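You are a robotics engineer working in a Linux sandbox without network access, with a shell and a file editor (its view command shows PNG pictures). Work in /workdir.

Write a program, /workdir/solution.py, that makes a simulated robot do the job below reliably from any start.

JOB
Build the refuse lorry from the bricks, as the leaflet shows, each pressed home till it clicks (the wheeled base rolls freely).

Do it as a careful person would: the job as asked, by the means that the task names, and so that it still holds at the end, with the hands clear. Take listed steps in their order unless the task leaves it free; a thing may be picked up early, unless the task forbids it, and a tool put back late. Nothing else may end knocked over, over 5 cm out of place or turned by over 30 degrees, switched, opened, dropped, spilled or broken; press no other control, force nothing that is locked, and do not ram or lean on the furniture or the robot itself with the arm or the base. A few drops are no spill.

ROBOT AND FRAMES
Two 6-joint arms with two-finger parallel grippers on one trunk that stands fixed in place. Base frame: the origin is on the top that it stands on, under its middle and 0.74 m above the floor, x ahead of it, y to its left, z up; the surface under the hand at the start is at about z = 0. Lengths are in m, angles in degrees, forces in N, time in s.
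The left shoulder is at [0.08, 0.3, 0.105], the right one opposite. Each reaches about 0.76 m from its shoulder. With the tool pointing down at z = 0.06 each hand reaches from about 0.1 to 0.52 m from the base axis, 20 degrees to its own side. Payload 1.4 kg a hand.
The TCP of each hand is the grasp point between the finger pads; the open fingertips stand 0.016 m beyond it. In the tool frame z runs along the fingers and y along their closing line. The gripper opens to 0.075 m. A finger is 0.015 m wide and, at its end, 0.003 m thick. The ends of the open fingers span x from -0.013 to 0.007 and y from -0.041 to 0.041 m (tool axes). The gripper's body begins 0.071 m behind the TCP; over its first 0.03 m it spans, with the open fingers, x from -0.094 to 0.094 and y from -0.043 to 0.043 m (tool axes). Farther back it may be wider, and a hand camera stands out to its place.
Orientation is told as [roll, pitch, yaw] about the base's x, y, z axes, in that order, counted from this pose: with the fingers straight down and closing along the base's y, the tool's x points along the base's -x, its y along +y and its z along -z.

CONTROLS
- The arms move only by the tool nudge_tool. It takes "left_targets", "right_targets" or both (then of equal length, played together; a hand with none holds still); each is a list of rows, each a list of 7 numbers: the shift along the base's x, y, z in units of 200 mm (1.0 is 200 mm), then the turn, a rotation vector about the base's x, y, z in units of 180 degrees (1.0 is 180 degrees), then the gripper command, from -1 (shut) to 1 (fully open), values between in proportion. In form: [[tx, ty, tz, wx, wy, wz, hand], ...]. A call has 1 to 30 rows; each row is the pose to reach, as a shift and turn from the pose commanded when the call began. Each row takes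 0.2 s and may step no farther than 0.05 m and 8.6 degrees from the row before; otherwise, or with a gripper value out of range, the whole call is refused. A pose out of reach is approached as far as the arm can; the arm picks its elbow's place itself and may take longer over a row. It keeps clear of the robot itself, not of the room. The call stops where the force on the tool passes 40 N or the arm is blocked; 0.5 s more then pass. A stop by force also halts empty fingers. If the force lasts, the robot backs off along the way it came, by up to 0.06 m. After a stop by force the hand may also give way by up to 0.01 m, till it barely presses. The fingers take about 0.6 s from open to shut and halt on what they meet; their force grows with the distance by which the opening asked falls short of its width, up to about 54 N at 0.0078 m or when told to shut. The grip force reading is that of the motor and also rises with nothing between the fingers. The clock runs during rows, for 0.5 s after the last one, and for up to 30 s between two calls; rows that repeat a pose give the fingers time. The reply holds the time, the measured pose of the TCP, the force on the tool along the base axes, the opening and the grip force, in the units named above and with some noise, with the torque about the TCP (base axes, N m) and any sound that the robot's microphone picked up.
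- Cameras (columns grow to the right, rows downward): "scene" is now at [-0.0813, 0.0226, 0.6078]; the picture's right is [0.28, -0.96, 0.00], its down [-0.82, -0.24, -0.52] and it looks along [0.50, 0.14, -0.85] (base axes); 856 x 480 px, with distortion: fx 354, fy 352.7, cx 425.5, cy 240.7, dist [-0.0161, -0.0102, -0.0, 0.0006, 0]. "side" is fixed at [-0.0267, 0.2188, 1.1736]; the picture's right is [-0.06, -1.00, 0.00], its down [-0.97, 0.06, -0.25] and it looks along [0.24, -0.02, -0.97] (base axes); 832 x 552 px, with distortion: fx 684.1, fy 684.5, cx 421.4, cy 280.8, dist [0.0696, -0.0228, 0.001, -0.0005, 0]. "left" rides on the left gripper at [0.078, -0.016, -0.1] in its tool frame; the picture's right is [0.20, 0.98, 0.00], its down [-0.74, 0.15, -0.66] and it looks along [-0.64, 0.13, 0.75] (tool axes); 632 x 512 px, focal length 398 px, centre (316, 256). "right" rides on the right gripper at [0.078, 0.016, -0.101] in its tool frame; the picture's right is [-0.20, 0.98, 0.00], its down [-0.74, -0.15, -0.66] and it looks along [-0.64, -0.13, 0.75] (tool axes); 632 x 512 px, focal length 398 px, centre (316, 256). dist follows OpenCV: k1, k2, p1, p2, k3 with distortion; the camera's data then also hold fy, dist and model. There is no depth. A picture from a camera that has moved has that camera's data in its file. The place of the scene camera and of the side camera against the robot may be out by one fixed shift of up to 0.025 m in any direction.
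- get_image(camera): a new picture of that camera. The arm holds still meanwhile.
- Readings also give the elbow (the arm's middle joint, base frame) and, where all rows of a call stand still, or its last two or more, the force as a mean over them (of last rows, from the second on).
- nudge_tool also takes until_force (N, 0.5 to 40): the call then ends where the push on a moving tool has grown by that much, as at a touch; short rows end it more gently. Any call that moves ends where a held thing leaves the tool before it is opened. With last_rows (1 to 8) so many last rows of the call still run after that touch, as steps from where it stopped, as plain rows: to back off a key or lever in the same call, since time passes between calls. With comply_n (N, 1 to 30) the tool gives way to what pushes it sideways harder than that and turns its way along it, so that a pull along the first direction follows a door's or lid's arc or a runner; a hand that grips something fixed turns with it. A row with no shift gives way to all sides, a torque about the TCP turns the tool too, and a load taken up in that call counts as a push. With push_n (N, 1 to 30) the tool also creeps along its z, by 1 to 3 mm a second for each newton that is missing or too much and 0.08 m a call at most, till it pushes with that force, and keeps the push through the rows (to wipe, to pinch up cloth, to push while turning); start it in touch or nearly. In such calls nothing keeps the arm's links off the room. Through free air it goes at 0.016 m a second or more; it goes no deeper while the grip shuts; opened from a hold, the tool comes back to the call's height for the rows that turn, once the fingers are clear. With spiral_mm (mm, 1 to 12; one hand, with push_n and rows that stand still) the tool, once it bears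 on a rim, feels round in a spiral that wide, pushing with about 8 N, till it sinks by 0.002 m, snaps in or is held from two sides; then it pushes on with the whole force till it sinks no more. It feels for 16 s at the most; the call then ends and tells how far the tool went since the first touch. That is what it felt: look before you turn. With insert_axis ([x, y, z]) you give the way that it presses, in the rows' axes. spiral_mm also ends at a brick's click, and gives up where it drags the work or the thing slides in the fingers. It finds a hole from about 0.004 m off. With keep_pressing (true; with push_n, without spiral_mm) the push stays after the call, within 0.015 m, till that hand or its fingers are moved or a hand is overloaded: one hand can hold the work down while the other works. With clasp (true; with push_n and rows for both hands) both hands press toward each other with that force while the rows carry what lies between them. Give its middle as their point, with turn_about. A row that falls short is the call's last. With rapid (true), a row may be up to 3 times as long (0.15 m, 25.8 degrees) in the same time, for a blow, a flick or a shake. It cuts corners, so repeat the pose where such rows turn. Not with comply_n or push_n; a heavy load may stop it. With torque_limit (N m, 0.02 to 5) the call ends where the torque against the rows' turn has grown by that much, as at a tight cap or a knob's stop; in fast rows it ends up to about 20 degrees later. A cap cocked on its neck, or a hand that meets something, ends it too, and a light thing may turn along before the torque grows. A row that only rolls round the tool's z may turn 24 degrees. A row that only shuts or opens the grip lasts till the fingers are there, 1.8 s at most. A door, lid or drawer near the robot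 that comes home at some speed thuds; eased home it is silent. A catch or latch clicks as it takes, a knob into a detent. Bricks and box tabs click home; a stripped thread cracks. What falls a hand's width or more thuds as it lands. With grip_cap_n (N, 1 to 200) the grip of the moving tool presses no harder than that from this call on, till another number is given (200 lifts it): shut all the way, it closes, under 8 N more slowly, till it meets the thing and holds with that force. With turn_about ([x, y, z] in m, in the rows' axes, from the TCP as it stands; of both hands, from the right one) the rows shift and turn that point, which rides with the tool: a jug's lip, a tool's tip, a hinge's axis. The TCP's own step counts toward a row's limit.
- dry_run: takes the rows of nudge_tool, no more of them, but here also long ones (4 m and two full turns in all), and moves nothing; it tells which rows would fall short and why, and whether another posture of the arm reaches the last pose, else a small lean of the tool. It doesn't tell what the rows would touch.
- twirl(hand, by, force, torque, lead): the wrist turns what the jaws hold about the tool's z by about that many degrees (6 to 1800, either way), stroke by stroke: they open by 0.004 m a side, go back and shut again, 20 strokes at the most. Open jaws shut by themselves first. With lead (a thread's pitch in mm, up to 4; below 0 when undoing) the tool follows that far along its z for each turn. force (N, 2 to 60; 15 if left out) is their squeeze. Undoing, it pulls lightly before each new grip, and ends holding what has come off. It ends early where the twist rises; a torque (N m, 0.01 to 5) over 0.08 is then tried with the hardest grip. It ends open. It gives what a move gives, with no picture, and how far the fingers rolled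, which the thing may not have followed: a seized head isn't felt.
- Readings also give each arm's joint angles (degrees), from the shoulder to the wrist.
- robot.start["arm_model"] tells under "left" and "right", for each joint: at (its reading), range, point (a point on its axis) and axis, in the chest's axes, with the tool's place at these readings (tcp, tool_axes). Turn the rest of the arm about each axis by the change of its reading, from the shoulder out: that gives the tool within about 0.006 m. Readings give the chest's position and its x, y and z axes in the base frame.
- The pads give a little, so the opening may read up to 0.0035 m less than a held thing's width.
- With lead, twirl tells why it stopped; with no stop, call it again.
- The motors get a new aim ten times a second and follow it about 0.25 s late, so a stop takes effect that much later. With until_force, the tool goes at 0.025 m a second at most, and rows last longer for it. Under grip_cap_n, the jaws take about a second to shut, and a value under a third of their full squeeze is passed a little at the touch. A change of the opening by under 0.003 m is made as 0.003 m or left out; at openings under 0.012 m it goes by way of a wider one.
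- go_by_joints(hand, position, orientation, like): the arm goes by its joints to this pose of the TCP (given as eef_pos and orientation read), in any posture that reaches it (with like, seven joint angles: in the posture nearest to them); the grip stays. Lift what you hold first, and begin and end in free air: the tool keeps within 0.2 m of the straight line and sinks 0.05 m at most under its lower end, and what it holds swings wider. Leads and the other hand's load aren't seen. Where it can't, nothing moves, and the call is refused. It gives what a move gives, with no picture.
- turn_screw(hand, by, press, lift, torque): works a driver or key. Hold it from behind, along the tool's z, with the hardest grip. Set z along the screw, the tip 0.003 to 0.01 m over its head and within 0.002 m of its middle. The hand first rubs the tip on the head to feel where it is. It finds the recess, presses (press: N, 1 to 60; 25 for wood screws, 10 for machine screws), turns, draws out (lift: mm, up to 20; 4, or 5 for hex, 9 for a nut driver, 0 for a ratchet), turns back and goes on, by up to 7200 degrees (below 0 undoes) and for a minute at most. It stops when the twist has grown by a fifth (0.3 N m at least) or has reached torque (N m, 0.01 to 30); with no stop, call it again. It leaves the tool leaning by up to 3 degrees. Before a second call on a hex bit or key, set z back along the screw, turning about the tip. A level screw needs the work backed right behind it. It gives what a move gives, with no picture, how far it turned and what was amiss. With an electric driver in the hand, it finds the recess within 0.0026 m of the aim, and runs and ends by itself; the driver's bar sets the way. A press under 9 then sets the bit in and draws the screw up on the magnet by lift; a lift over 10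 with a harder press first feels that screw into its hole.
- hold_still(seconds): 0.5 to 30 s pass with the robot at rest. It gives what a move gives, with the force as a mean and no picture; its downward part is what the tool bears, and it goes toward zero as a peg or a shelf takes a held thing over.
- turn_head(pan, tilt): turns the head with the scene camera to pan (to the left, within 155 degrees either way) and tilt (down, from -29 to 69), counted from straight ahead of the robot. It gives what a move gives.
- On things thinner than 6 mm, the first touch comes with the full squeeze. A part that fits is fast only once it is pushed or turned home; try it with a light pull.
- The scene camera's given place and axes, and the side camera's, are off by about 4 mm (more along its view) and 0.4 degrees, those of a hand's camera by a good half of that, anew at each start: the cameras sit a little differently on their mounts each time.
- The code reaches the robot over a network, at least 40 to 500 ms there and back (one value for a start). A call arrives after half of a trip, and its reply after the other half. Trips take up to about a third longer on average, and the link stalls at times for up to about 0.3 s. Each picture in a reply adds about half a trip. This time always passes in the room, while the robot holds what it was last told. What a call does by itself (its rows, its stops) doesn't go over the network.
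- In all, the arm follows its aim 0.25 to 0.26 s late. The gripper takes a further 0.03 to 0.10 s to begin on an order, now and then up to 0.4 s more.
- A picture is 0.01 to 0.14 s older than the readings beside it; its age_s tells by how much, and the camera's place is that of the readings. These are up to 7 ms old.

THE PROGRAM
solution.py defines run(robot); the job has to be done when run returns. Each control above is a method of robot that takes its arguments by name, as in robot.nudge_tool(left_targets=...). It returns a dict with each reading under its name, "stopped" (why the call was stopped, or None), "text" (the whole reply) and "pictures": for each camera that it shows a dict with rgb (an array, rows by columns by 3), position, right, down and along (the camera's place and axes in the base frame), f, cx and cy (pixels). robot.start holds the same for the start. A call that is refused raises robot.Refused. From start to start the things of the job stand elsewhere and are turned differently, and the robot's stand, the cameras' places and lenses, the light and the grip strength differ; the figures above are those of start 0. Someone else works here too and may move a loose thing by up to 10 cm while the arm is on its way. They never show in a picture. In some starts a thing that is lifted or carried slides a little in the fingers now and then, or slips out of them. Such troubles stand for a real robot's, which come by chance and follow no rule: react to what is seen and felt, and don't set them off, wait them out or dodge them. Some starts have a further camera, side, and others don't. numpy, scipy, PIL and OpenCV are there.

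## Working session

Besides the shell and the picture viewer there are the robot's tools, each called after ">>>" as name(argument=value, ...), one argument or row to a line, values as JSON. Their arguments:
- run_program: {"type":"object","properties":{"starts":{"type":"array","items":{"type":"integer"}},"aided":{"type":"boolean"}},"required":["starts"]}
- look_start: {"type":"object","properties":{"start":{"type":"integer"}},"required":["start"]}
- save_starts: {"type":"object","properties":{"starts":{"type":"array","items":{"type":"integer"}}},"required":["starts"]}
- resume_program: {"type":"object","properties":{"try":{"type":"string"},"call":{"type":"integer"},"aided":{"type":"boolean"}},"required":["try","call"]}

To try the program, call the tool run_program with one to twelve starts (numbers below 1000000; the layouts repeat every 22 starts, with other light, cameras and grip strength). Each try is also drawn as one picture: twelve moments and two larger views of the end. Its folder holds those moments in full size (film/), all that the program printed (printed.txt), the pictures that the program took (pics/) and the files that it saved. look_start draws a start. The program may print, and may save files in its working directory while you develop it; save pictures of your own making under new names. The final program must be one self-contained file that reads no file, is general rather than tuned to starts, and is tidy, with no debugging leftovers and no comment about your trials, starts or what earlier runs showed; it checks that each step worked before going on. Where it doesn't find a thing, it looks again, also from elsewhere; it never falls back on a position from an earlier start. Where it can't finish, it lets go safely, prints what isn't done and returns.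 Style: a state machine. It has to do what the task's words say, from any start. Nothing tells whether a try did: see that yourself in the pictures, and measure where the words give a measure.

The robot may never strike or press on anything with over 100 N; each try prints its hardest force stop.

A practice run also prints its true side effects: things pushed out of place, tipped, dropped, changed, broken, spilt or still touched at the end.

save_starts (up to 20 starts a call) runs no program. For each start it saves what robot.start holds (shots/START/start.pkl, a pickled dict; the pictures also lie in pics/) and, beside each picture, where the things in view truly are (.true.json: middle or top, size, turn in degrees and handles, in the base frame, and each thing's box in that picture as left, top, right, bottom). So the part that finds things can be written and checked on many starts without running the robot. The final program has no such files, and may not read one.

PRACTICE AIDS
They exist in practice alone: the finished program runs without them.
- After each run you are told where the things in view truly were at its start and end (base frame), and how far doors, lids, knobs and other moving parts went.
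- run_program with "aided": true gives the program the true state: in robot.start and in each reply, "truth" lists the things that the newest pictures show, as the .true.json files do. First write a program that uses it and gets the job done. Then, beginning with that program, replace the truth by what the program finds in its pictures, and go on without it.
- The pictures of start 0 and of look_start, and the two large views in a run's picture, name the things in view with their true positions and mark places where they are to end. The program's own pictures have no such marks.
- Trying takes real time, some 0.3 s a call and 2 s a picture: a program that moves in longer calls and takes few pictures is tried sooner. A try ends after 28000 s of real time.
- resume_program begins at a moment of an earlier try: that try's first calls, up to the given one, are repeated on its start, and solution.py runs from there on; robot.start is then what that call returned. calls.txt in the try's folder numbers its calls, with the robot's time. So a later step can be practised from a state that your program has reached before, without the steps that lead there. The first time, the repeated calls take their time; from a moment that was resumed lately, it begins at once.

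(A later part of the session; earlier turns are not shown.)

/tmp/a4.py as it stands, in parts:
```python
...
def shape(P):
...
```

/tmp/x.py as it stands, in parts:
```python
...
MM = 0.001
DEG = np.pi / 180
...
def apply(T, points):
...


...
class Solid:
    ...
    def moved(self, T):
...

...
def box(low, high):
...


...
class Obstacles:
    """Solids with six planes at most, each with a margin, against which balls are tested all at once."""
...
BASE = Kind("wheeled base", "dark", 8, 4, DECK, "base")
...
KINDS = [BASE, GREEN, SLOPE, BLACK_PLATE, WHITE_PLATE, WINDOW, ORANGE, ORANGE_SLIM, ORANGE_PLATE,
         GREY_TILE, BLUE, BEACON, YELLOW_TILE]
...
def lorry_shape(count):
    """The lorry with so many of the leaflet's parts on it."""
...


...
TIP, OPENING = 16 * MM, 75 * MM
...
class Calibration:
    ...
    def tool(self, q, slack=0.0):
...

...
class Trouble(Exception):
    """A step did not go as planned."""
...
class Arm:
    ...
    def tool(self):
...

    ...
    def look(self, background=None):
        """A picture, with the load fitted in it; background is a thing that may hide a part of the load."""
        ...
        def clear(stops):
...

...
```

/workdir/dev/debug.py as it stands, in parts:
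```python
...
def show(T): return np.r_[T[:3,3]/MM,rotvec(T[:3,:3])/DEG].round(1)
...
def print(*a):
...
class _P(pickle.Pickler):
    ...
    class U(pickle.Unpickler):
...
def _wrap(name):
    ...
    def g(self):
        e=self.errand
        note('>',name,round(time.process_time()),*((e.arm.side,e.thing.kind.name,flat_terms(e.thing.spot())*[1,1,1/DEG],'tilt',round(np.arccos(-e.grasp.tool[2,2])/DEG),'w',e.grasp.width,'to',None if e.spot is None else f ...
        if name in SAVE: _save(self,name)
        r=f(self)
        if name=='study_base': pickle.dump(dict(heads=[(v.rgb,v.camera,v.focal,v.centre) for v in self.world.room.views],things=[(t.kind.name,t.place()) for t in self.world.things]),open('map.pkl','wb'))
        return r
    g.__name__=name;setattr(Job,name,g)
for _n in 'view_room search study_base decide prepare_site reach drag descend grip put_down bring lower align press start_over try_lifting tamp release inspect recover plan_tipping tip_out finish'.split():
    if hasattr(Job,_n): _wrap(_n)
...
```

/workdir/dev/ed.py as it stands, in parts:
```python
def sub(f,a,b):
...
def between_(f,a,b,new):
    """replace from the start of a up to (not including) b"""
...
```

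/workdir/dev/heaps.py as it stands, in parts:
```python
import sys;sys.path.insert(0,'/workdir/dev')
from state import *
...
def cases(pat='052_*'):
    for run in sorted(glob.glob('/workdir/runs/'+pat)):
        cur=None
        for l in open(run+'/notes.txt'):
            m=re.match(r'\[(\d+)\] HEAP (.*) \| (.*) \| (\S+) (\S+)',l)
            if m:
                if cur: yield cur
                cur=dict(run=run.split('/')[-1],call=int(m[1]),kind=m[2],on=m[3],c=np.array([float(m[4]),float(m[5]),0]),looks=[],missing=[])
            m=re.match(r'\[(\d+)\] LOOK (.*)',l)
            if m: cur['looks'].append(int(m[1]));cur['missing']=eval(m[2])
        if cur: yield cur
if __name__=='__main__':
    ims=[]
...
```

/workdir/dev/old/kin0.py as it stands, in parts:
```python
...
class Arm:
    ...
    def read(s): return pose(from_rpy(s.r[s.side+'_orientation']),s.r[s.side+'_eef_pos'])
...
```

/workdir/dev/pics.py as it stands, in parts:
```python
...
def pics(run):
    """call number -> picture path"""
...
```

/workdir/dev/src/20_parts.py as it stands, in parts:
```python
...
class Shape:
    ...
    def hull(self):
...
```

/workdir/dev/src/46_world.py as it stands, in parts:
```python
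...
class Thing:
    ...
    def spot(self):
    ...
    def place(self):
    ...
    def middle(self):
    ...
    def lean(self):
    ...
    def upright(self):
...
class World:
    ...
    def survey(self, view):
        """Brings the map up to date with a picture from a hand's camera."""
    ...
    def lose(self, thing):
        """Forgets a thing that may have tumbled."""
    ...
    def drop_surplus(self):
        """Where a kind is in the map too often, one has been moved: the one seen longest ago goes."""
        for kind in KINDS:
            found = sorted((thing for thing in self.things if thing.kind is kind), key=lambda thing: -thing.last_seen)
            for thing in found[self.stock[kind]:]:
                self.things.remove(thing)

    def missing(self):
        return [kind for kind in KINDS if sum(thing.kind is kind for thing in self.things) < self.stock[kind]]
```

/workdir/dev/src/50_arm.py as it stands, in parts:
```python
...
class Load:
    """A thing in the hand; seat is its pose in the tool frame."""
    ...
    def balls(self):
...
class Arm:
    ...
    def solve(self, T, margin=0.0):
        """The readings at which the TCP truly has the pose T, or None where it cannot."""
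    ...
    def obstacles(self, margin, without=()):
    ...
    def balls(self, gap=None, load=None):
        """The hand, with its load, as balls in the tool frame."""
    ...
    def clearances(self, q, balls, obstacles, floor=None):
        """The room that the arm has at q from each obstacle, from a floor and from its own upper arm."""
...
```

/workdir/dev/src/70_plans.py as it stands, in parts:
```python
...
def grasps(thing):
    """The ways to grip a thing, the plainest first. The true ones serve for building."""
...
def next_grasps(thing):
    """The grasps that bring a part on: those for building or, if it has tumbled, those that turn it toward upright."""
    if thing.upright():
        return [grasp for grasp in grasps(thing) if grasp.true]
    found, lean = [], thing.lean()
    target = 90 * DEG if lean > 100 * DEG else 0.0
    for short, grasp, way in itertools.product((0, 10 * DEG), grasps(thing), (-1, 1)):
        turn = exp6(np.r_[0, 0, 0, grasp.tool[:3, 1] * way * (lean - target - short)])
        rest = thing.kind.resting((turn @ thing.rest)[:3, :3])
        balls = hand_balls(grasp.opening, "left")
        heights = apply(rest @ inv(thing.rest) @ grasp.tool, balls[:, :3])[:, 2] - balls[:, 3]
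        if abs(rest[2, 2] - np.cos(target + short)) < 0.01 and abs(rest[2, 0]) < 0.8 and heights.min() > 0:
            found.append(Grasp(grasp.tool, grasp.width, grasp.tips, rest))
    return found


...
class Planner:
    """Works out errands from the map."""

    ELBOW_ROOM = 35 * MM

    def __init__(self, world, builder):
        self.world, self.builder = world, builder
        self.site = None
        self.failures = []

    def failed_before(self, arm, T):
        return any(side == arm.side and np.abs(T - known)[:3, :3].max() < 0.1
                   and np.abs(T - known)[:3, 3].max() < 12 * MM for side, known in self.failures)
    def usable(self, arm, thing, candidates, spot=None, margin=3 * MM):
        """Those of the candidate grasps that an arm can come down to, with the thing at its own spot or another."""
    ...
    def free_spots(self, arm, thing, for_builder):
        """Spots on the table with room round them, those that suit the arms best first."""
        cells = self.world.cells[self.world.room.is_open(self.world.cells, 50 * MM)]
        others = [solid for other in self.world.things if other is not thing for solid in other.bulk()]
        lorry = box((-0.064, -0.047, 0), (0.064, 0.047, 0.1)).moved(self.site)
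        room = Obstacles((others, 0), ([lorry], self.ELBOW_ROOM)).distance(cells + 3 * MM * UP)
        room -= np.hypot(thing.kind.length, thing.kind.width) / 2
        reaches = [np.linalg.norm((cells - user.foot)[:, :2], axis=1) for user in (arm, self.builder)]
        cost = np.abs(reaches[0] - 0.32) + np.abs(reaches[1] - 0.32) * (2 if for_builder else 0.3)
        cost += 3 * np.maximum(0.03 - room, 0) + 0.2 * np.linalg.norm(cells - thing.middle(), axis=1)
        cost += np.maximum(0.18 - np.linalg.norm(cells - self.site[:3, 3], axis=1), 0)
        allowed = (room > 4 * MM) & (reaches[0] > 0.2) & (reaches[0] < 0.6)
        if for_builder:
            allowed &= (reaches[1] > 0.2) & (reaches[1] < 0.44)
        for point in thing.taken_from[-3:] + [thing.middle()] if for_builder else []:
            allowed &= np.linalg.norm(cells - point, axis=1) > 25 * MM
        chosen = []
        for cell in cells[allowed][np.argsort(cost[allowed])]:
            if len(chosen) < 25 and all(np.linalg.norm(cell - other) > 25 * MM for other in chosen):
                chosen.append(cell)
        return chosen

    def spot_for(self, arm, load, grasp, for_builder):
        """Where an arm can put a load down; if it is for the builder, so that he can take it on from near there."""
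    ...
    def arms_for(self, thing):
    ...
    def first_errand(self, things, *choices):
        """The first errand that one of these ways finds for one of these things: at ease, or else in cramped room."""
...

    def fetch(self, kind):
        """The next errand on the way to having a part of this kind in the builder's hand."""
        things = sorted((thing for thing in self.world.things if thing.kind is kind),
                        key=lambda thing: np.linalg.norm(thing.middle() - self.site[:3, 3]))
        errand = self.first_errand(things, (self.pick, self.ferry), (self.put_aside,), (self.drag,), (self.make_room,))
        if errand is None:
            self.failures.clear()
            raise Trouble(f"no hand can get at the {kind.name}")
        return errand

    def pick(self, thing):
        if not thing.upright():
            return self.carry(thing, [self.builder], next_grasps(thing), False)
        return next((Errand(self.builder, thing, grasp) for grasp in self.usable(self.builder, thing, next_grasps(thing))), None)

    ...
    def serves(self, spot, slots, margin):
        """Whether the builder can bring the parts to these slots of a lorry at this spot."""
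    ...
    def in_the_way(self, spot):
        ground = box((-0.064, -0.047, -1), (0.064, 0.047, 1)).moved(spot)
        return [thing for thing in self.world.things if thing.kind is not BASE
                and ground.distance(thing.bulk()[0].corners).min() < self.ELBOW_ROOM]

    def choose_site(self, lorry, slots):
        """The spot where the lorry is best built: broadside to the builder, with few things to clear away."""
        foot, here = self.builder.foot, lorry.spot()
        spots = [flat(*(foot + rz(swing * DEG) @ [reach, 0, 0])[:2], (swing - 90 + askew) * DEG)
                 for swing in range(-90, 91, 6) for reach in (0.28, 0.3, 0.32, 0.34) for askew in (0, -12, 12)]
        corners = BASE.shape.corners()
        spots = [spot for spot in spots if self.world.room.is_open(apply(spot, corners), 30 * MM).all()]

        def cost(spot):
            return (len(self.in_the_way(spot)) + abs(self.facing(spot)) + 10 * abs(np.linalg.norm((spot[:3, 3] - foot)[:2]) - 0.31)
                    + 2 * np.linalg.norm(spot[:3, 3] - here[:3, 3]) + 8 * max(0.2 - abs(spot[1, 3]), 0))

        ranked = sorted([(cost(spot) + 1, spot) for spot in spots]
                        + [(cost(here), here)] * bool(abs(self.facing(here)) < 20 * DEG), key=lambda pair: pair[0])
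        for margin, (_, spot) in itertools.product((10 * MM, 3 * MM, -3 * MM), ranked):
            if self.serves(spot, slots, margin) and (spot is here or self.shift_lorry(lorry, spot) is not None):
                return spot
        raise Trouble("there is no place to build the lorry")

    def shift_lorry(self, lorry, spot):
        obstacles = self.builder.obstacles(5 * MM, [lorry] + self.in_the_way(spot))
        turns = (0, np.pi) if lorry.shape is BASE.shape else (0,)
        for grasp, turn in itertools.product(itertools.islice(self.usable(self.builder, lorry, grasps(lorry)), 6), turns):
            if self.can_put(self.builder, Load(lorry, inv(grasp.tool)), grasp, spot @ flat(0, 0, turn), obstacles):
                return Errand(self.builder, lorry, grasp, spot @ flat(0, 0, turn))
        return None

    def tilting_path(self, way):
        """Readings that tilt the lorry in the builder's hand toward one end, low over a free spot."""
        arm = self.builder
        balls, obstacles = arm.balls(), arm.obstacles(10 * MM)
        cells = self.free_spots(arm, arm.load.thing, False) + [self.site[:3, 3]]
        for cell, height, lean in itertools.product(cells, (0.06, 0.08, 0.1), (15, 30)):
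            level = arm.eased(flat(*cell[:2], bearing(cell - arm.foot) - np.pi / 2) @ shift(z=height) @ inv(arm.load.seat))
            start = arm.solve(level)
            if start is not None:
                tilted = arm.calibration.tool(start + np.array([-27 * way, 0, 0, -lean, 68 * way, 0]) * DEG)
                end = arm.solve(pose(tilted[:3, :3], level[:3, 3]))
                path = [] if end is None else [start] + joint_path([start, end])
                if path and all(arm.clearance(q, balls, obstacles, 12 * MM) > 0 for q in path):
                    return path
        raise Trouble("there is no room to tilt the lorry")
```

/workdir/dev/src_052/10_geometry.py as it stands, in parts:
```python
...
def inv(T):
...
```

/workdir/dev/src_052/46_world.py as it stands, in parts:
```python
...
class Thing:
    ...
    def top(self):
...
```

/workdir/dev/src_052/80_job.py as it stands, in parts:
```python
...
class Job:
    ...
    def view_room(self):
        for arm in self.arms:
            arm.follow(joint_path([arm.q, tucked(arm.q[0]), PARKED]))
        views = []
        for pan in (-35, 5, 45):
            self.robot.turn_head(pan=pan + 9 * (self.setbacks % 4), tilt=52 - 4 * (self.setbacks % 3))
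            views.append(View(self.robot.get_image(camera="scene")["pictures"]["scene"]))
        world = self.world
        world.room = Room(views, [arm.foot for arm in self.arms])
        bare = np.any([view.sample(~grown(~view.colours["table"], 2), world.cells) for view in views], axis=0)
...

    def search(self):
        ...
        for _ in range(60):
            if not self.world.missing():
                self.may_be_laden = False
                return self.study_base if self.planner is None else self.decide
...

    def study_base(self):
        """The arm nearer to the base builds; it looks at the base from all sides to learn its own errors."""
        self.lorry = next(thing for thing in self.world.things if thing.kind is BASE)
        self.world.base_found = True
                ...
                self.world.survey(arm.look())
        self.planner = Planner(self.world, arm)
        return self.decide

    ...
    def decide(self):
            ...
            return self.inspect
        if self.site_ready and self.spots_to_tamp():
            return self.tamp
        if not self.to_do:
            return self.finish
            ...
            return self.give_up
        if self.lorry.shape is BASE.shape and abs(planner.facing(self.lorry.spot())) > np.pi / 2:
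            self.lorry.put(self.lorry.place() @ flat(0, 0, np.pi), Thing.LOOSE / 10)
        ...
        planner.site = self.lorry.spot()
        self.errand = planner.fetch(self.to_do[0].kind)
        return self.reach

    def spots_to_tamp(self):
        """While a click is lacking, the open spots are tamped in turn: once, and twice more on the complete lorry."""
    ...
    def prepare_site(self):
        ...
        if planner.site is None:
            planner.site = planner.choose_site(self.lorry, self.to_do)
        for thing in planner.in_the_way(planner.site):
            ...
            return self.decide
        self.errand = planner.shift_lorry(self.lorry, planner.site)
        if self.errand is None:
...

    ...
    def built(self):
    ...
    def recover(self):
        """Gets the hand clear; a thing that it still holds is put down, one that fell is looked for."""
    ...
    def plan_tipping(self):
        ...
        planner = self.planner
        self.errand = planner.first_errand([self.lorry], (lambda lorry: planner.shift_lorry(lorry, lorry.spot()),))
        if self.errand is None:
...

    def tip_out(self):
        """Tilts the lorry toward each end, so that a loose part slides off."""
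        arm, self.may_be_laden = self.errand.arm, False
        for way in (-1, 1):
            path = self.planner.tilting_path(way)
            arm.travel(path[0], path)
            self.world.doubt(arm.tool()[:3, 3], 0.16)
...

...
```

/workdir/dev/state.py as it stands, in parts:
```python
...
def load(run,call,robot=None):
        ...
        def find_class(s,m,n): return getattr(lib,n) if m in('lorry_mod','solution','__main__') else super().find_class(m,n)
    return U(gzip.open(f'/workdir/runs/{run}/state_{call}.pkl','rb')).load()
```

```bash
cd /workdir; python3 - <<'E'
import sys;sys.path.insert(0,'dev')
from ed import *
sub('46_world.py','''            found = sorted((thing for thing in self.things if thing.kind is kind), key=lambda thing: -thing.last_seen)
            for thing in found[self.stock[kind]:]:
                self.things.remove(thing)

    def missing(self):
        return [kind for kind in KINDS if sum(thing.kind is kind for thing in self.things) < self.stock[kind]]
''','''            for thing in sorted(self.all_of(kind), key=lambda thing: -thing.last_seen)[self.stock[kind]:]:
                self.things.remove(thing)

    def all_of(self, kind):
        return [thing for thing in self.things if thing.kind is kind]

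    def missing(self):
        return [kind for kind in KINDS if len(self.all_of(kind)) < self.stock[kind]]

    def perched(self):
        return [thing for thing in self.things if thing.perched and self.lost_lorry is None]
''')
sub('70_plans.py','''    def __init__(self, world, builder):
        self.world, self.builder = world, builder
''','''    def __init__(self, world, builder, lorry):
        self.world, self.builder, self.lorry = world, builder, lorry
''')
sub('70_plans.py','''        lorry = box((-0.064, -0.047, 0), (0.064, 0.047, 0.1)).moved(self.site)
        room = Obstacles((others, 0), ([lorry], self.ELBOW_ROOM))''','''        site = self.lorry.spot() if self.site is None else self.site
        room = Obstacles((others, 0), ([self.GROUND.moved(site)], self.ELBOW_ROOM))''')
sub('70_plans.py',"np.linalg.norm(cells - self.site[:3, 3], axis=1), 0)","np.linalg.norm(cells - site[:3, 3], axis=1), 0)")
sub('70_plans.py',"    ELBOW_ROOM = 35 * MM\n","    GROUND, ELBOW_ROOM = box((-0.064, -0.047, -1), (0.064, 0.047, 1)), 35 * MM\n")
sub('70_plans.py',"        ground = box((-0.064, -0.047, -1), (0.064, 0.047, 1)).moved(spot)\n","        ground = self.GROUND.moved(spot)\n")
between_('70_plans.py',"    def fetch(self, kind):","    def pick(",'''    def fetch(self, things):
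        """The next errand on the way to having one of these parts in the builder's hand; or None."""
        things = sorted(things, key=lambda thing: np.linalg.norm(thing.middle() - self.lorry.middle()))
        return self.first_errand(things, (self.pick, self.ferry), (self.put_aside,), (self.drag,), (self.make_room,))

''')
sub('70_plans.py','''    if thing.upright():
        return [grasp for grasp in grasps(thing) if grasp.true]
''','''    if thing.upright() or thing.perched:
        return [grasp for grasp in grasps(thing) if grasp.true or thing.perched]
''')
sub('70_plans.py','''    def choose_site(self, lorry, slots):
        """The spot where the lorry is best built: broadside to the builder, with few things to clear away."""
        foot, here = self.builder.foot, lorry.spot()
''','''    def choose_site(self, slots, shunned=None):
        """The spot where the lorry is best built: broadside to the builder, with few things to clear away."""
        foot, here = self.builder.foot, self.lorry.spot()
''')
sub('70_plans.py','''            if self.serves(spot, slots, margin) and (spot is here or self.shift_lorry(lorry, spot) is not None):
                return spot
''','''            if shunned not in self.in_the_way(spot) and self.serves(spot, slots, margin):
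                if spot is here or self.shift_lorry(spot) is not None:
                    return spot
''')
sub('70_plans.py','''    def shift_lorry(self, lorry, spot):
''','''    def shift_lorry(self, spot):
        lorry = self.lorry
''')
sub('70_plans.py',"self.free_spots(arm, arm.load.thing, False) + [self.site[:3, 3]]","self.free_spots(arm, self.lorry, False) + [self.lorry.middle()]")

sub('80_job.py',"            if not self.world.missing():\n                self.may_be_laden = False","            if self.world.perched() or not self.world.missing():\n                self.may_be_laden = False")
sub('80_job.py',"self.lorry = next(thing for thing in self.world.things if thing.kind is BASE)","self.lorry = self.world.all_of(BASE)[0]")
sub('80_job.py',"Planner(self.world, arm)","Planner(self.world, arm, self.lorry)")
between_('80_job.py',"        if self.site_ready and self.spots_to_tamp():\n            return self.tamp\n        if not self.to_do:","        if self.lorry.shape is BASE.shape and abs(",
'''        if not self.world.perched():
            if self.site_ready and self.spots_to_tamp():
                return self.tamp
            if not self.to_do:
                return self.finish
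            if self.world.missing():
                return self.search
        self.errands += 1
        if self.errands > 2 * self.PATIENCE or self.snags > 2:
            return self.give_up
        if self.world.perched():
            return self.choose_part
''')
sub('80_job.py','''        self.errand = planner.fetch(self.to_do[0].kind)
        return self.reach
''','''        return self.choose_part

    def choose_part(self):
        """A part that lies on other things goes first. If the lorry bars the way to a part, the lorry is moved."""
        planner, things = self.planner, self.world.perched() or self.world.all_of(self.to_do[0].kind)
        self.errand = planner.fetch(things)
        if self.errand is not None:
            return self.reach
        planner.failures.clear()
        barred = next((thing for thing in planner.in_the_way(self.lorry.spot()) if thing in things), None)
        if barred is None:
            raise Trouble(f"no hand can get at the {things[0].kind.name}")
        if barred.perched:
            return self.plan_tipping
        planner.site, self.site_ready = planner.choose_site(self.to_do, barred), False
        return self.decide
''')
sub('80_job.py',"planner.choose_site(self.lorry, self.to_do)","planner.choose_site(self.to_do)")
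sub('80_job.py',"planner.shift_lorry(self.lorry, planner.site)","planner.shift_lorry(planner.site)")
sub('80_job.py',"planner.shift_lorry(lorry, lorry.spot())","planner.shift_lorry(lorry.spot())")
sub('80_job.py','''        arm, self.may_be_laden = self.errand.arm, False
''','''        arm, self.may_be_laden = self.errand.arm, False
        for thing in self.world.perched():
            self.world.lose(thing)
''')
sub('dev/debug.py',"decide prepare_site","decide choose_part prepare_site")
sub('dev/debug.py',"'tilt',round(","'PERCHED' if e.thing.perched else '','tilt',round(")
# old pickles
s=open('dev/state.py').read().replace("    return U(gzip.open(f'/workdir/runs/{run}/state_{call}.pkl','rb')).load()",
"""    name,j=U(gzip.open(f'/workdir/runs/{run}/state_{call}.pkl','rb')).load()
    for t in j.world.things+[j.lorry]+([j.errand.thing] if j.errand else []):
        if not hasattr(t,'lie'): t.lie,t.perched,t.canopy=t.rest,False,0.0
    j.lorry.shape=lorry_shape(len(j.built()));j.planner.lorry=j.lorry
    return name,j""")
open('dev/state.py','w').write(s)
E
OUT=/tmp/x.py python3 dev/build.py; cat > dev/perch2.py <<'E'
import sys;sys.path.insert(0,'/workdir/dev')
from heaps import *
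import time
from multiprocessing import Pool
cv2.setNumThreads(1)
class Cam:
    def __init__(s,p): s.p=p
    def get_image(s,camera): return {'pictures':{camera:s.p}}
def job(a):
    i,c=a
    name,j=load(c['run'],c['call']);w=j.world;P=PP.pics('runs/'+c['run']);A={a.side:a for a in j.arms};kind=next(k for k in KINDS if k.name==c['kind'])
    w.fallen=Counter({kind:1});old=set(w.things);out=''
    for n in c['looks']:
        side=P[n].split('_')[-1][:-4]
        if side not in A: continue
        a=A[side];a.robot=Cam(PP.load(P[n]));a.load=None;a.gap=c.get('gap',OPENING);v=a.look();w.survey(v)
        new=[t for t in w.things if t not in old and t.kind is kind]
        out+='-' if not new else ('P' if new[0].perched else 'F').swapcase() if new[0].last_seen!=w.looks else 'P' if new[0].perched else 'F'
    out+=' gone '+str([t.kind.name[:9] for t in old if t not in w.things])
    if new:
        t=new[0];t0=time.time();j.planner.failures=[];e=j.planner.fetch([t])
        out+=f" z {apply(t.place(),t.shape.hull())[:,2].min()/MM:.0f} lean {t.lean()/DEG:.0f} "+('NO ERRAND' if e is None else f"{e.arm.side} {'' if e.thing is t else e.thing.kind.name} w {e.grasp.width} tilt {np.arccos(-e.grasp.tool[2,2])/DEG:.0f} roll {np.arcsin(e.grasp.tool[2,1])/DEG:.0f} tips {e.grasp.tips/MM:.0f}")+f' {time.time()-t0:.0f}s'
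    return f"{i} {c['kind'][:12]} on {c['on'][:10]}: "+out
def lorry_cases():
    for run in sorted(glob.glob('/workdir/runs/050_*')):
        txt=open(run+'/notes.txt').read();P=PP.pics(run)
        for m in re.finditer(r'## DROP (\d+).*\n.*\n\[(\d+)\] > recover.*\n.*## The (.*) has fallen',txt):
            n=int(m[2]);end=int(re.search(r'\[(\d+)\] > reach',txt[m.end():])[1]) if '> reach' in txt[m.end():] else 9999
            yield dict(run=run.split('/')[-1],call=n,kind=m[3],on='lorry'+m[1],looks=[k for k in sorted(P) if n<k<=end][:7])
if __name__=='__main__':
    C=list(enumerate(lorry_cases() if sys.argv[1:] else cases()))
    with Pool(2) as p:
        for r in p.imap(job,C): print(r)
E
export OMP_NUM_THREADS=1 OPENBLAS_NUM_THREADS=1; time python3 dev/perch2.py; time python3 dev/perch2.py l
```

```text
0 yellow round on green 2x4 : PPPPP gone [] z 25 lean 1 left green 2x4 brick w 0.064 tilt 0 roll 0 tips 9 1s
1 yellow tile on green 2x4 : PPPPP gone [] z 26 lean 1 right  w 0.032 tilt 7 roll 0 tips 28 9s
2 black plate on blue 2x2 b: ----- gone []
3 orange 1x4 b on window fra: FFFfF gone [] z 0 lean 90 left  w 0.064 tilt 48 roll 0 tips 9 0s
4 orange 2x4 b on blue 2x2 b: FFFFF gone [] z 0 lean 90 left  w 0.064 tilt 16 roll 0 tips 9 0s
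5 orange 2x4 b on black plat: PPPPP gone [] z 11 lean 0 left  w 0.032 tilt 0 roll -0 tips 20 0s
6 yellow tile on green 2x4 : FFFFF gone [] z 0 lean 0 right  w 0.032 tilt 0 roll 0 tips 2 0s
7 green 2x4 br on yellow rou: PPPPP gone [] z -0 lean 33 left yellow round brick w 0.032 tilt 0 roll 0 tips 9 1s
8 blue 2x2 bri on grey tile: P gone [] z 6 lean 0 left grey tile w 0.064 tilt 0 roll 0 tips 2 1s
9 blue 2x2 bri on window fra: FFFFf gone [] z 0 lean 180 left  w 0.032 tilt 16 roll 0 tips 9 0s
10 green 2x4 br on white plat: PPPPP gone [] z 0 lean 17 left white plate w 0.064 tilt 0 roll 0 tips 2 1s
11 white plate on orange 1x4: PPPPP gone [] z 0 lean 31 NO ERRAND 1s
12 black plate on blue 2x2 b: PPPPP gone [] z 23 lean 1 right  w 0.064 tilt 1 roll 1 tips 25 0s
13 green 2x4 br on green 2x4 : -PpPP gone [] z 0 lean 17 left white plate w 0.064 tilt 0 roll 0 tips 2 1s
14 black plate on orange pla: PPPPP gone [] z 10 lean 0 left orange plate w 0.032 tilt 0 roll 0 tips 2 2s
15 yellow tile on green 2x4 : FFFFF gone [] z 0 lean 180 left  w 0.032 tilt 40 roll 0 tips 1 0s
16 green 2x4 br on white plat: PPPPP gone [] z 10 lean 0 left white plate w 0.064 tilt 0 roll 0 tips 2 1s
17 orange 1x4 b on yellow rou: FFFFF gone [] z 0 lean 0 left  w 0.064 tilt 0 roll 0 tips 9 0s
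18 orange 1x4 b on green 2x4 : -FFFF gone [] z 0 lean 90 left  w 0.064 tilt 0 roll 0 tips 9 0s
19 black plate on green slop: PPP gone [] z 0 lean 23 left green sloped brick w 0.064 tilt 8 roll 0 tips 9 2s
20 orange 2x4 b on blue 2x2 b: ----- gone []
21 orange 1x4 b on green 2x4 : PPPPP gone [] z 1 lean 33 right  w 0.016 tilt 33 roll 5 tips 26 2s
22 green 2x4 br on white plat: PPP gone [] z 1 lean 21 left white plate w 0.064 tilt 0 roll 0 tips 2 1s
23 orange 2x4 b on grey tile: PPPPP gone [] z 7 lean 0 left grey tile w 0.064 tilt 0 roll 0 tips 2 1s
24 green 2x4 br on white plat: PPPPP gone [] z 11 lean 0 left white plate w 0.064 tilt 32 roll 0 tips 1 1s
25 green 2x4 br on blue 2x2 b: FFFFF gone [] z 0 lean 90 left  w 0.064 tilt 0 roll 0 tips 9 0s
26 green 2x4 br on yellow til: PPPP gone [] z 1 lean 7 right yellow tile w 0.032 tilt 8 roll 0 tips 2 2s
27 black plate on blue 2x2 b: FFFFF gone [] z 0 lean 0 left  w 0.064 tilt 8 roll 0 tips 2 0s
28 orange 1x4 b on yellow rou: FFFFF gone [] z 0 lean 0 left  w 0.064 tilt 0 roll 0 tips 9 0s
0 green 2x4 br on lorry0: PPPpppp gone [] z 37 lean 0 left  w 0.032 tilt 0 roll -0 tips 46 0s
1 white plate on lorry5: ------- gone []
2 black plate on lorry2: ------- gone []
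3 green 2x4 br on lorry8: ---F gone [] z 0 lean 90 left  w 0.0 tilt 15 roll 0 tips 32 0s
4 orange 1x4 b on lorry12: ---PPPP gone [] z 100 lean 2 left  w 0.0 tilt 15 roll 0 tips 124 1s
5 orange 2x4 b on lorry4: PPPpppp gone [] z 42 lean 1 left  w 0.064 tilt 1 roll -1 tips 51 0s
6 green 2x4 br on lorry7: F gone [] z 0 lean 180 left  w 0.064 tilt 48 roll 0 tips 9 0s
7 orange plate on lorry15: -F gone [] z 0 lean 0 left  w 0.064 tilt 8 roll 0 tips 2 0s
8 orange 2x4 b on lorry4: PPppppp gone [] z 55 lean 0 NO ERRAND 1s
9 white plate on lorry6: PPPP gone [] z 42 lean 0 left  w 0.064 tilt 0 roll 0 tips 44 0s
10 blue 2x2 bri on lorry16: F gone [] z 0 lean 90 left  w 0.0 tilt 0 roll 0 tips 32 0s
11 green 2x4 br on lorry1: F gone [] z 0 lean 0 left  w 0.064 tilt 16 roll 0 tips 9 0s
12 green 2x4 br on lorry10: -F gone ['orange pl'] z 0 lean 180 left orange 1x4 brick w 0.016 tilt 40 roll 0 tips 9 2s
13 blue 2x2 bri on lorry16: --F gone [] z 0 lean 0 left  w 0.032 tilt 0 roll 0 tips 9 0s
14 green 2x4 br on lorry0: PPPpppp gone [] z 37 lean 1 NO ERRAND 2s
15 orange 2x4 b on lorry4: PPppppp gone [] z 39 lean 36 left  w 0.064 tilt 36 roll -1 tips 55 0s
16 white plate on lorry5: F gone [] z 0 lean 180 left  w 0.032 tilt 16 roll 0 tips 2 0s
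17 grey tile on lorry14: -Ffff gone [] z 0 lean 180 left  w 0.064 tilt 40 roll 0 tips 1 0s
18 orange 2x4 b on lorry4: -PPpppp gone [] z -0 lean 20 right  w 0.064 tilt 12 roll 0 tips 14 0s
real	0m40.350s
user	1m18.309s
sys	0m0.881s

real	0m21.799s
user	0m42.217s
sys	0m0.546s
```

```bash
cd /workdir; cat > /tmp/e.py <<'E'
import sys;sys.path.insert(0,'/workdir/dev')
from perch2 import *
def prep(c):
    name,j=load(c['run'],c['call']);w=j.world;P=PP.pics('runs/'+c['run']);A={a.side:a for a in j.arms};kind=next(k for k in KINDS if k.name==c['kind'])
    w.fallen=Counter({kind:1});old=set(w.things)
    for n in c['looks']:
        side=P[n].split('_')[-1][:-4]
        if side not in A: continue
        a=A[side];a.robot=Cam(PP.load(P[n]));a.load=None;a.gap=OPENING;v=a.look();w.survey(v)
    return j,[t for t in w.things if t not in old and t.kind is kind][0]
if __name__=='__main__':
  C=list(cases())
  for i in (16,11,0):
    j,t=prep(C[i]);p=j.planner;arm=p.arms_for(t)[0]
    G=grasps(t);print(i,len(G),len(list(p.usable(arm,t,G))),t.top(),t.canopy,t.middle())
    for g in G[:4]:
        T=t.spot()@g.tool;q=arm.solve(T,2*DEG);print(g.width,g.tips,show(T),None if q is None else arm.clearances(q,arm.balls(g.opening),arm.obstacles(3*MM,[t]),-MM).min())
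    for g in list(p.usable(arm,t,G))[:2]: print(p.spot_for(arm,Load(t,inv(g.tool)@t.rest),g,False))
E
python3 /tmp/e.py
```

```text
16 156 0 0.03356258467796697 0.012 [0.26 0.54 0.  ]
0.064 0.01891512127610507 [ 255.4  535.5   34.9  108.7 -143.4   -0.5] -0.19586812193973768
0.064 0.01891512127610507 [ 255.4  535.5   34.9 -143.2 -108.5    0.1] None
0.032 0.01891512127610507 [ 255.4  535.5   34.9  -24.5 -178.    -0.3] -0.18425473780181936
0.032 0.01891512127610507 [ 255.4  535.5   34.9 -178.1   24.5    0.4] -0.2046583589073313
11 156 0 0.03854570004009472 0.0235 [0.3  0.49 0.  ]
0.064 0.017786308808747125 [290.4 494.7  31.5 101.2 109.6  -2.6] None
0.064 0.017786308808747125 [ 290.4  494.7   31.5  126.2 -116.5   47.3] -0.06467687389628528
0.064 0.017648313406751222 [290.1 497.1  31.3  98.3 103.9  -9.4] None
0.064 0.017648313406751222 [290.2 493.   33.1 103.8 115.2   4.6] None
0 52 0 0.048912132996050975 0.0235 [0.27 0.6  0.  ]
0.032 0.03430757548653997 [ 269.4  595.8   50.3 -111.9 -140.5   -0.8] None
0.032 0.03430757548653997 [ 269.4  595.8   50.3 -140.4  111.9    0.6] -0.3318006880497286
0.032 0.03430757548653997 [269.4 595.8  50.3 -20.2 178.8   1. ] -0.3029541573610525
0.032 0.03430757548653997 [ 269.4  595.8   50.3 -178.2  -20.1   -0.1] None
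```

```bash
cd /workdir && ls dev dev/src && wc -l dev/src/*.py && cat /tmp/e.py 2>/dev/null | head -80
```

```text
dev:
bench.py
brief.sh
build.py
casts.py
clicks.py
debug.py
draw.py
drop.py
ed.py
exp1.py
exp2.py
exp3.py
exp_blue.py
exp_collect.py
exp_links.py
exp_rooms.py
exp_self.py
exp_self_fit.py
exp_shade.py
exp_stock.py
exph.py
hard.py
heap.py
heaps.py
lib.py
lost.py
m0.png
m1.png
m2.png
m3.png
old
pair.py
perch.py
perch2.py
pics.py
presses.py
replay.py
res.py
resumed.py
rooms.pkl
rooms2.py
rooms3.py
searches.py
self.pkl
shade.pkl
solution_028.py
solution_030.py
solution_034.py
solution_039.py
solution_040.py
src
src_034
src_039
src_040
src_046
src_048
src_049
src_052
state.py
story.sh
sweep.pkl
t.png
t2.png
util.py
views.pkl
why.py

dev/src:
10_geometry.py
20_parts.py
30_vision.py
40_kinematics.py
44_room.py
46_world.py
50_arm.py
60_search.py
70_plans.py
80_job.py
   150 dev/src/10_geometry.py
   217 dev/src/20_parts.py
   210 dev/src/30_vision.py
   213 dev/src/40_kinematics.py
   101 dev/src/44_room.py
   393 dev/src/46_world.py
   432 dev/src/50_arm.py
    65 dev/src/60_search.py
   310 dev/src/70_plans.py
   610 dev/src/80_job.py
  2701 total
import sys;sys.path.insert(0,'/workdir/dev')
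from perch2 import *
def prep(c):
    name,j=load(c['run'],c['call']);w=j.world;P=PP.pics('runs/'+c['run']);A={a.side:a for a in j.arms};kind=next(k for k in KINDS if k.name==c['kind'])
    w.fallen=Counter({kind:1});old=set(w.things)
    for n in c['looks']:
        side=P[n].split('_')[-1][:-4]
        if side not in A: continue
        a=A[side];a.robot=Cam(PP.load(P[n]));a.load=None;a.gap=OPENING;v=a.look();w.survey(v)
    return j,[t for t in w.things if t not in old and t.kind is kind][0]
if __name__=='__main__':
  C=list(cases())
  for i in (16,11,0):
    j,t=prep(C[i]);p=j.planner;arm=p.arms_for(t)[0]
    G=grasps(t);print(i,len(G),len(list(p.usable(arm,t,G))),t.top(),t.canopy,t.middle())
    for g in G[:4]:
        T=t.spot()@g.tool;q=arm.solve(T,2*DEG);print(g.width,g.tips,show(T),None if q is None else arm.clearances(q,arm.balls(g.opening),arm.obstacles(3*MM,[t]),-MM).min())
    for g in list(p.usable(arm,t,G))[:2]: print(p.spot_for(arm,Load(t,inv(g.tool)@t.rest),g,False))
```

```bash
cd /workdir && cat dev/src/10_geometry.py
```

```text
"""Builds the refuse lorry of the leaflet from the loose bricks on the table."""
import itertools
from collections import Counter
from functools import cached_property, lru_cache

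import cv2
import numpy as np
from scipy.linalg import block_diag
from scipy.spatial import ConvexHull
from scipy.spatial.transform import Rotation

MM = 0.001
DEG = np.pi / 180
UP = np.array([0.0, 0.0, 1.0])
DOWN = np.diag([-1.0, 1.0, -1.0])


# ---------------------------------------------------------------- geometry

def rx(a):
    c, s = np.cos(a), np.sin(a)
    return np.array([[1, 0, 0], [0, c, -s], [0, s, c]])


def ry(a):
    c, s = np.cos(a), np.sin(a)
    return np.array([[c, 0, s], [0, 1, 0], [-s, 0, c]])


def rz(a):
    c, s = np.cos(a), np.sin(a)
    return np.array([[c, -s, 0], [s, c, 0], [0, 0, 1]])


def pose(rotation=None, place=(0, 0, 0)):
    T = np.eye(4)
    if rotation is not None:
        T[:3, :3] = rotation
    T[:3, 3] = place
    return T


def shift(x=0.0, y=0.0, z=0.0):
    return pose(None, (x, y, z))


def flat(x, y, yaw):
    return pose(rz(yaw), (x, y, 0))


def flat_terms(T):
    return np.array([T[0, 3], T[1, 3], np.arctan2(T[1, 0], T[0, 0])])


def inv(T):
    return pose(T[:3, :3].T, -T[:3, :3].T @ T[:3, 3])


def apply(T, points):
    return np.asarray(points) @ T[:3, :3].T + T[:3, 3]


def rotvec(R):
    return Rotation.from_matrix(R).as_rotvec()


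def exp6(x):
    return pose(cv2.Rodrigues(np.array(x[3:], float))[0], x[:3])


def log6(T):
    return np.r_[T[:3, 3], rotvec(T[:3, :3])]


def adjoint(T):
    """Carries a small motion (shift, turn) from the frame T into T's parent."""
    R, p = T[:3, :3], T[:3, 3]
    A = np.zeros((6, 6))
    A[:3, :3] = A[3:, 3:] = R
    A[:3, 3:] = np.array([[0, -p[2], p[1]], [p[2], 0, -p[0]], [-p[1], p[0], 0]]) @ R
    return A


def bearing(v):
    return np.arctan2(v[1], v[0])


def wrap(a, period=2 * np.pi):
    return (a + period / 2) % period - period / 2


def unit(v):
    return v / (np.linalg.norm(v, axis=-1, keepdims=True) + 1e-12)


def between(A, B, t):
    """The pose a share t of the way from A to B."""
    return A @ exp6(log6(inv(A) @ B) * t)


class Solid:
    """A convex body, kept as its corners and its bounding planes."""

    def __init__(self, corners, planes=None):
        self.corners = np.asarray(corners, float)
        if planes is None:
            planes = np.unique(ConvexHull(self.corners).equations.round(6), axis=0)
        self.planes = planes

    def moved(self, T):
        normals = self.planes[:, :3] @ T[:3, :3].T
        return Solid(apply(T, self.corners), np.c_[normals, self.planes[:, 3] - normals @ T[:3, 3]])

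    def distance(self, points):
        """How far the points lie outside (a lower bound); negative inside."""
        return (points @ self.planes[:, :3].T + self.planes[:, 3]).max(-1)

    def hides(self, points, eye, grow):
        room = grow - (points @ self.planes[:, :3].T + self.planes[:, 3])
        rate = (eye - points) @ self.planes[:, :3].T
        t = room / np.where(np.abs(rate) < 1e-12, 1e-12, rate)
        return np.where(rate < 0, t, 0).max(1) < np.where(rate >= 0, t, 1).min(1)


def box(low, high):
    corners = np.array(list(itertools.product(*zip(low, high))), float)
    return Solid(corners, np.c_[np.r_[np.eye(3), -np.eye(3)], np.r_[np.negative(high), low]])


def box_round(points, margin=0.0):
    return box(np.min(points, axis=0) - margin, np.max(points, axis=0) + margin)


class Obstacles:
    """Solids with six planes at most, each with a margin, against which balls are tested all at once."""

    def __init__(self, *groups):
        self.planes = np.array([np.resize(solid.planes, (6, 4)) - [0, 0, 0, margin]
                                for solids, margin in groups for solid in solids])

    def distances(self, points):
        return (self.planes[..., :3] @ points.T + self.planes[..., 3:]).max(1)

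    def distance(self, points):
        return self.distances(points).min(0)

    def clearances(self, balls):
        """The room that the balls have from each solid."""
        return (self.distances(balls[:, :3]) - balls[:, 3]).min(1)
```

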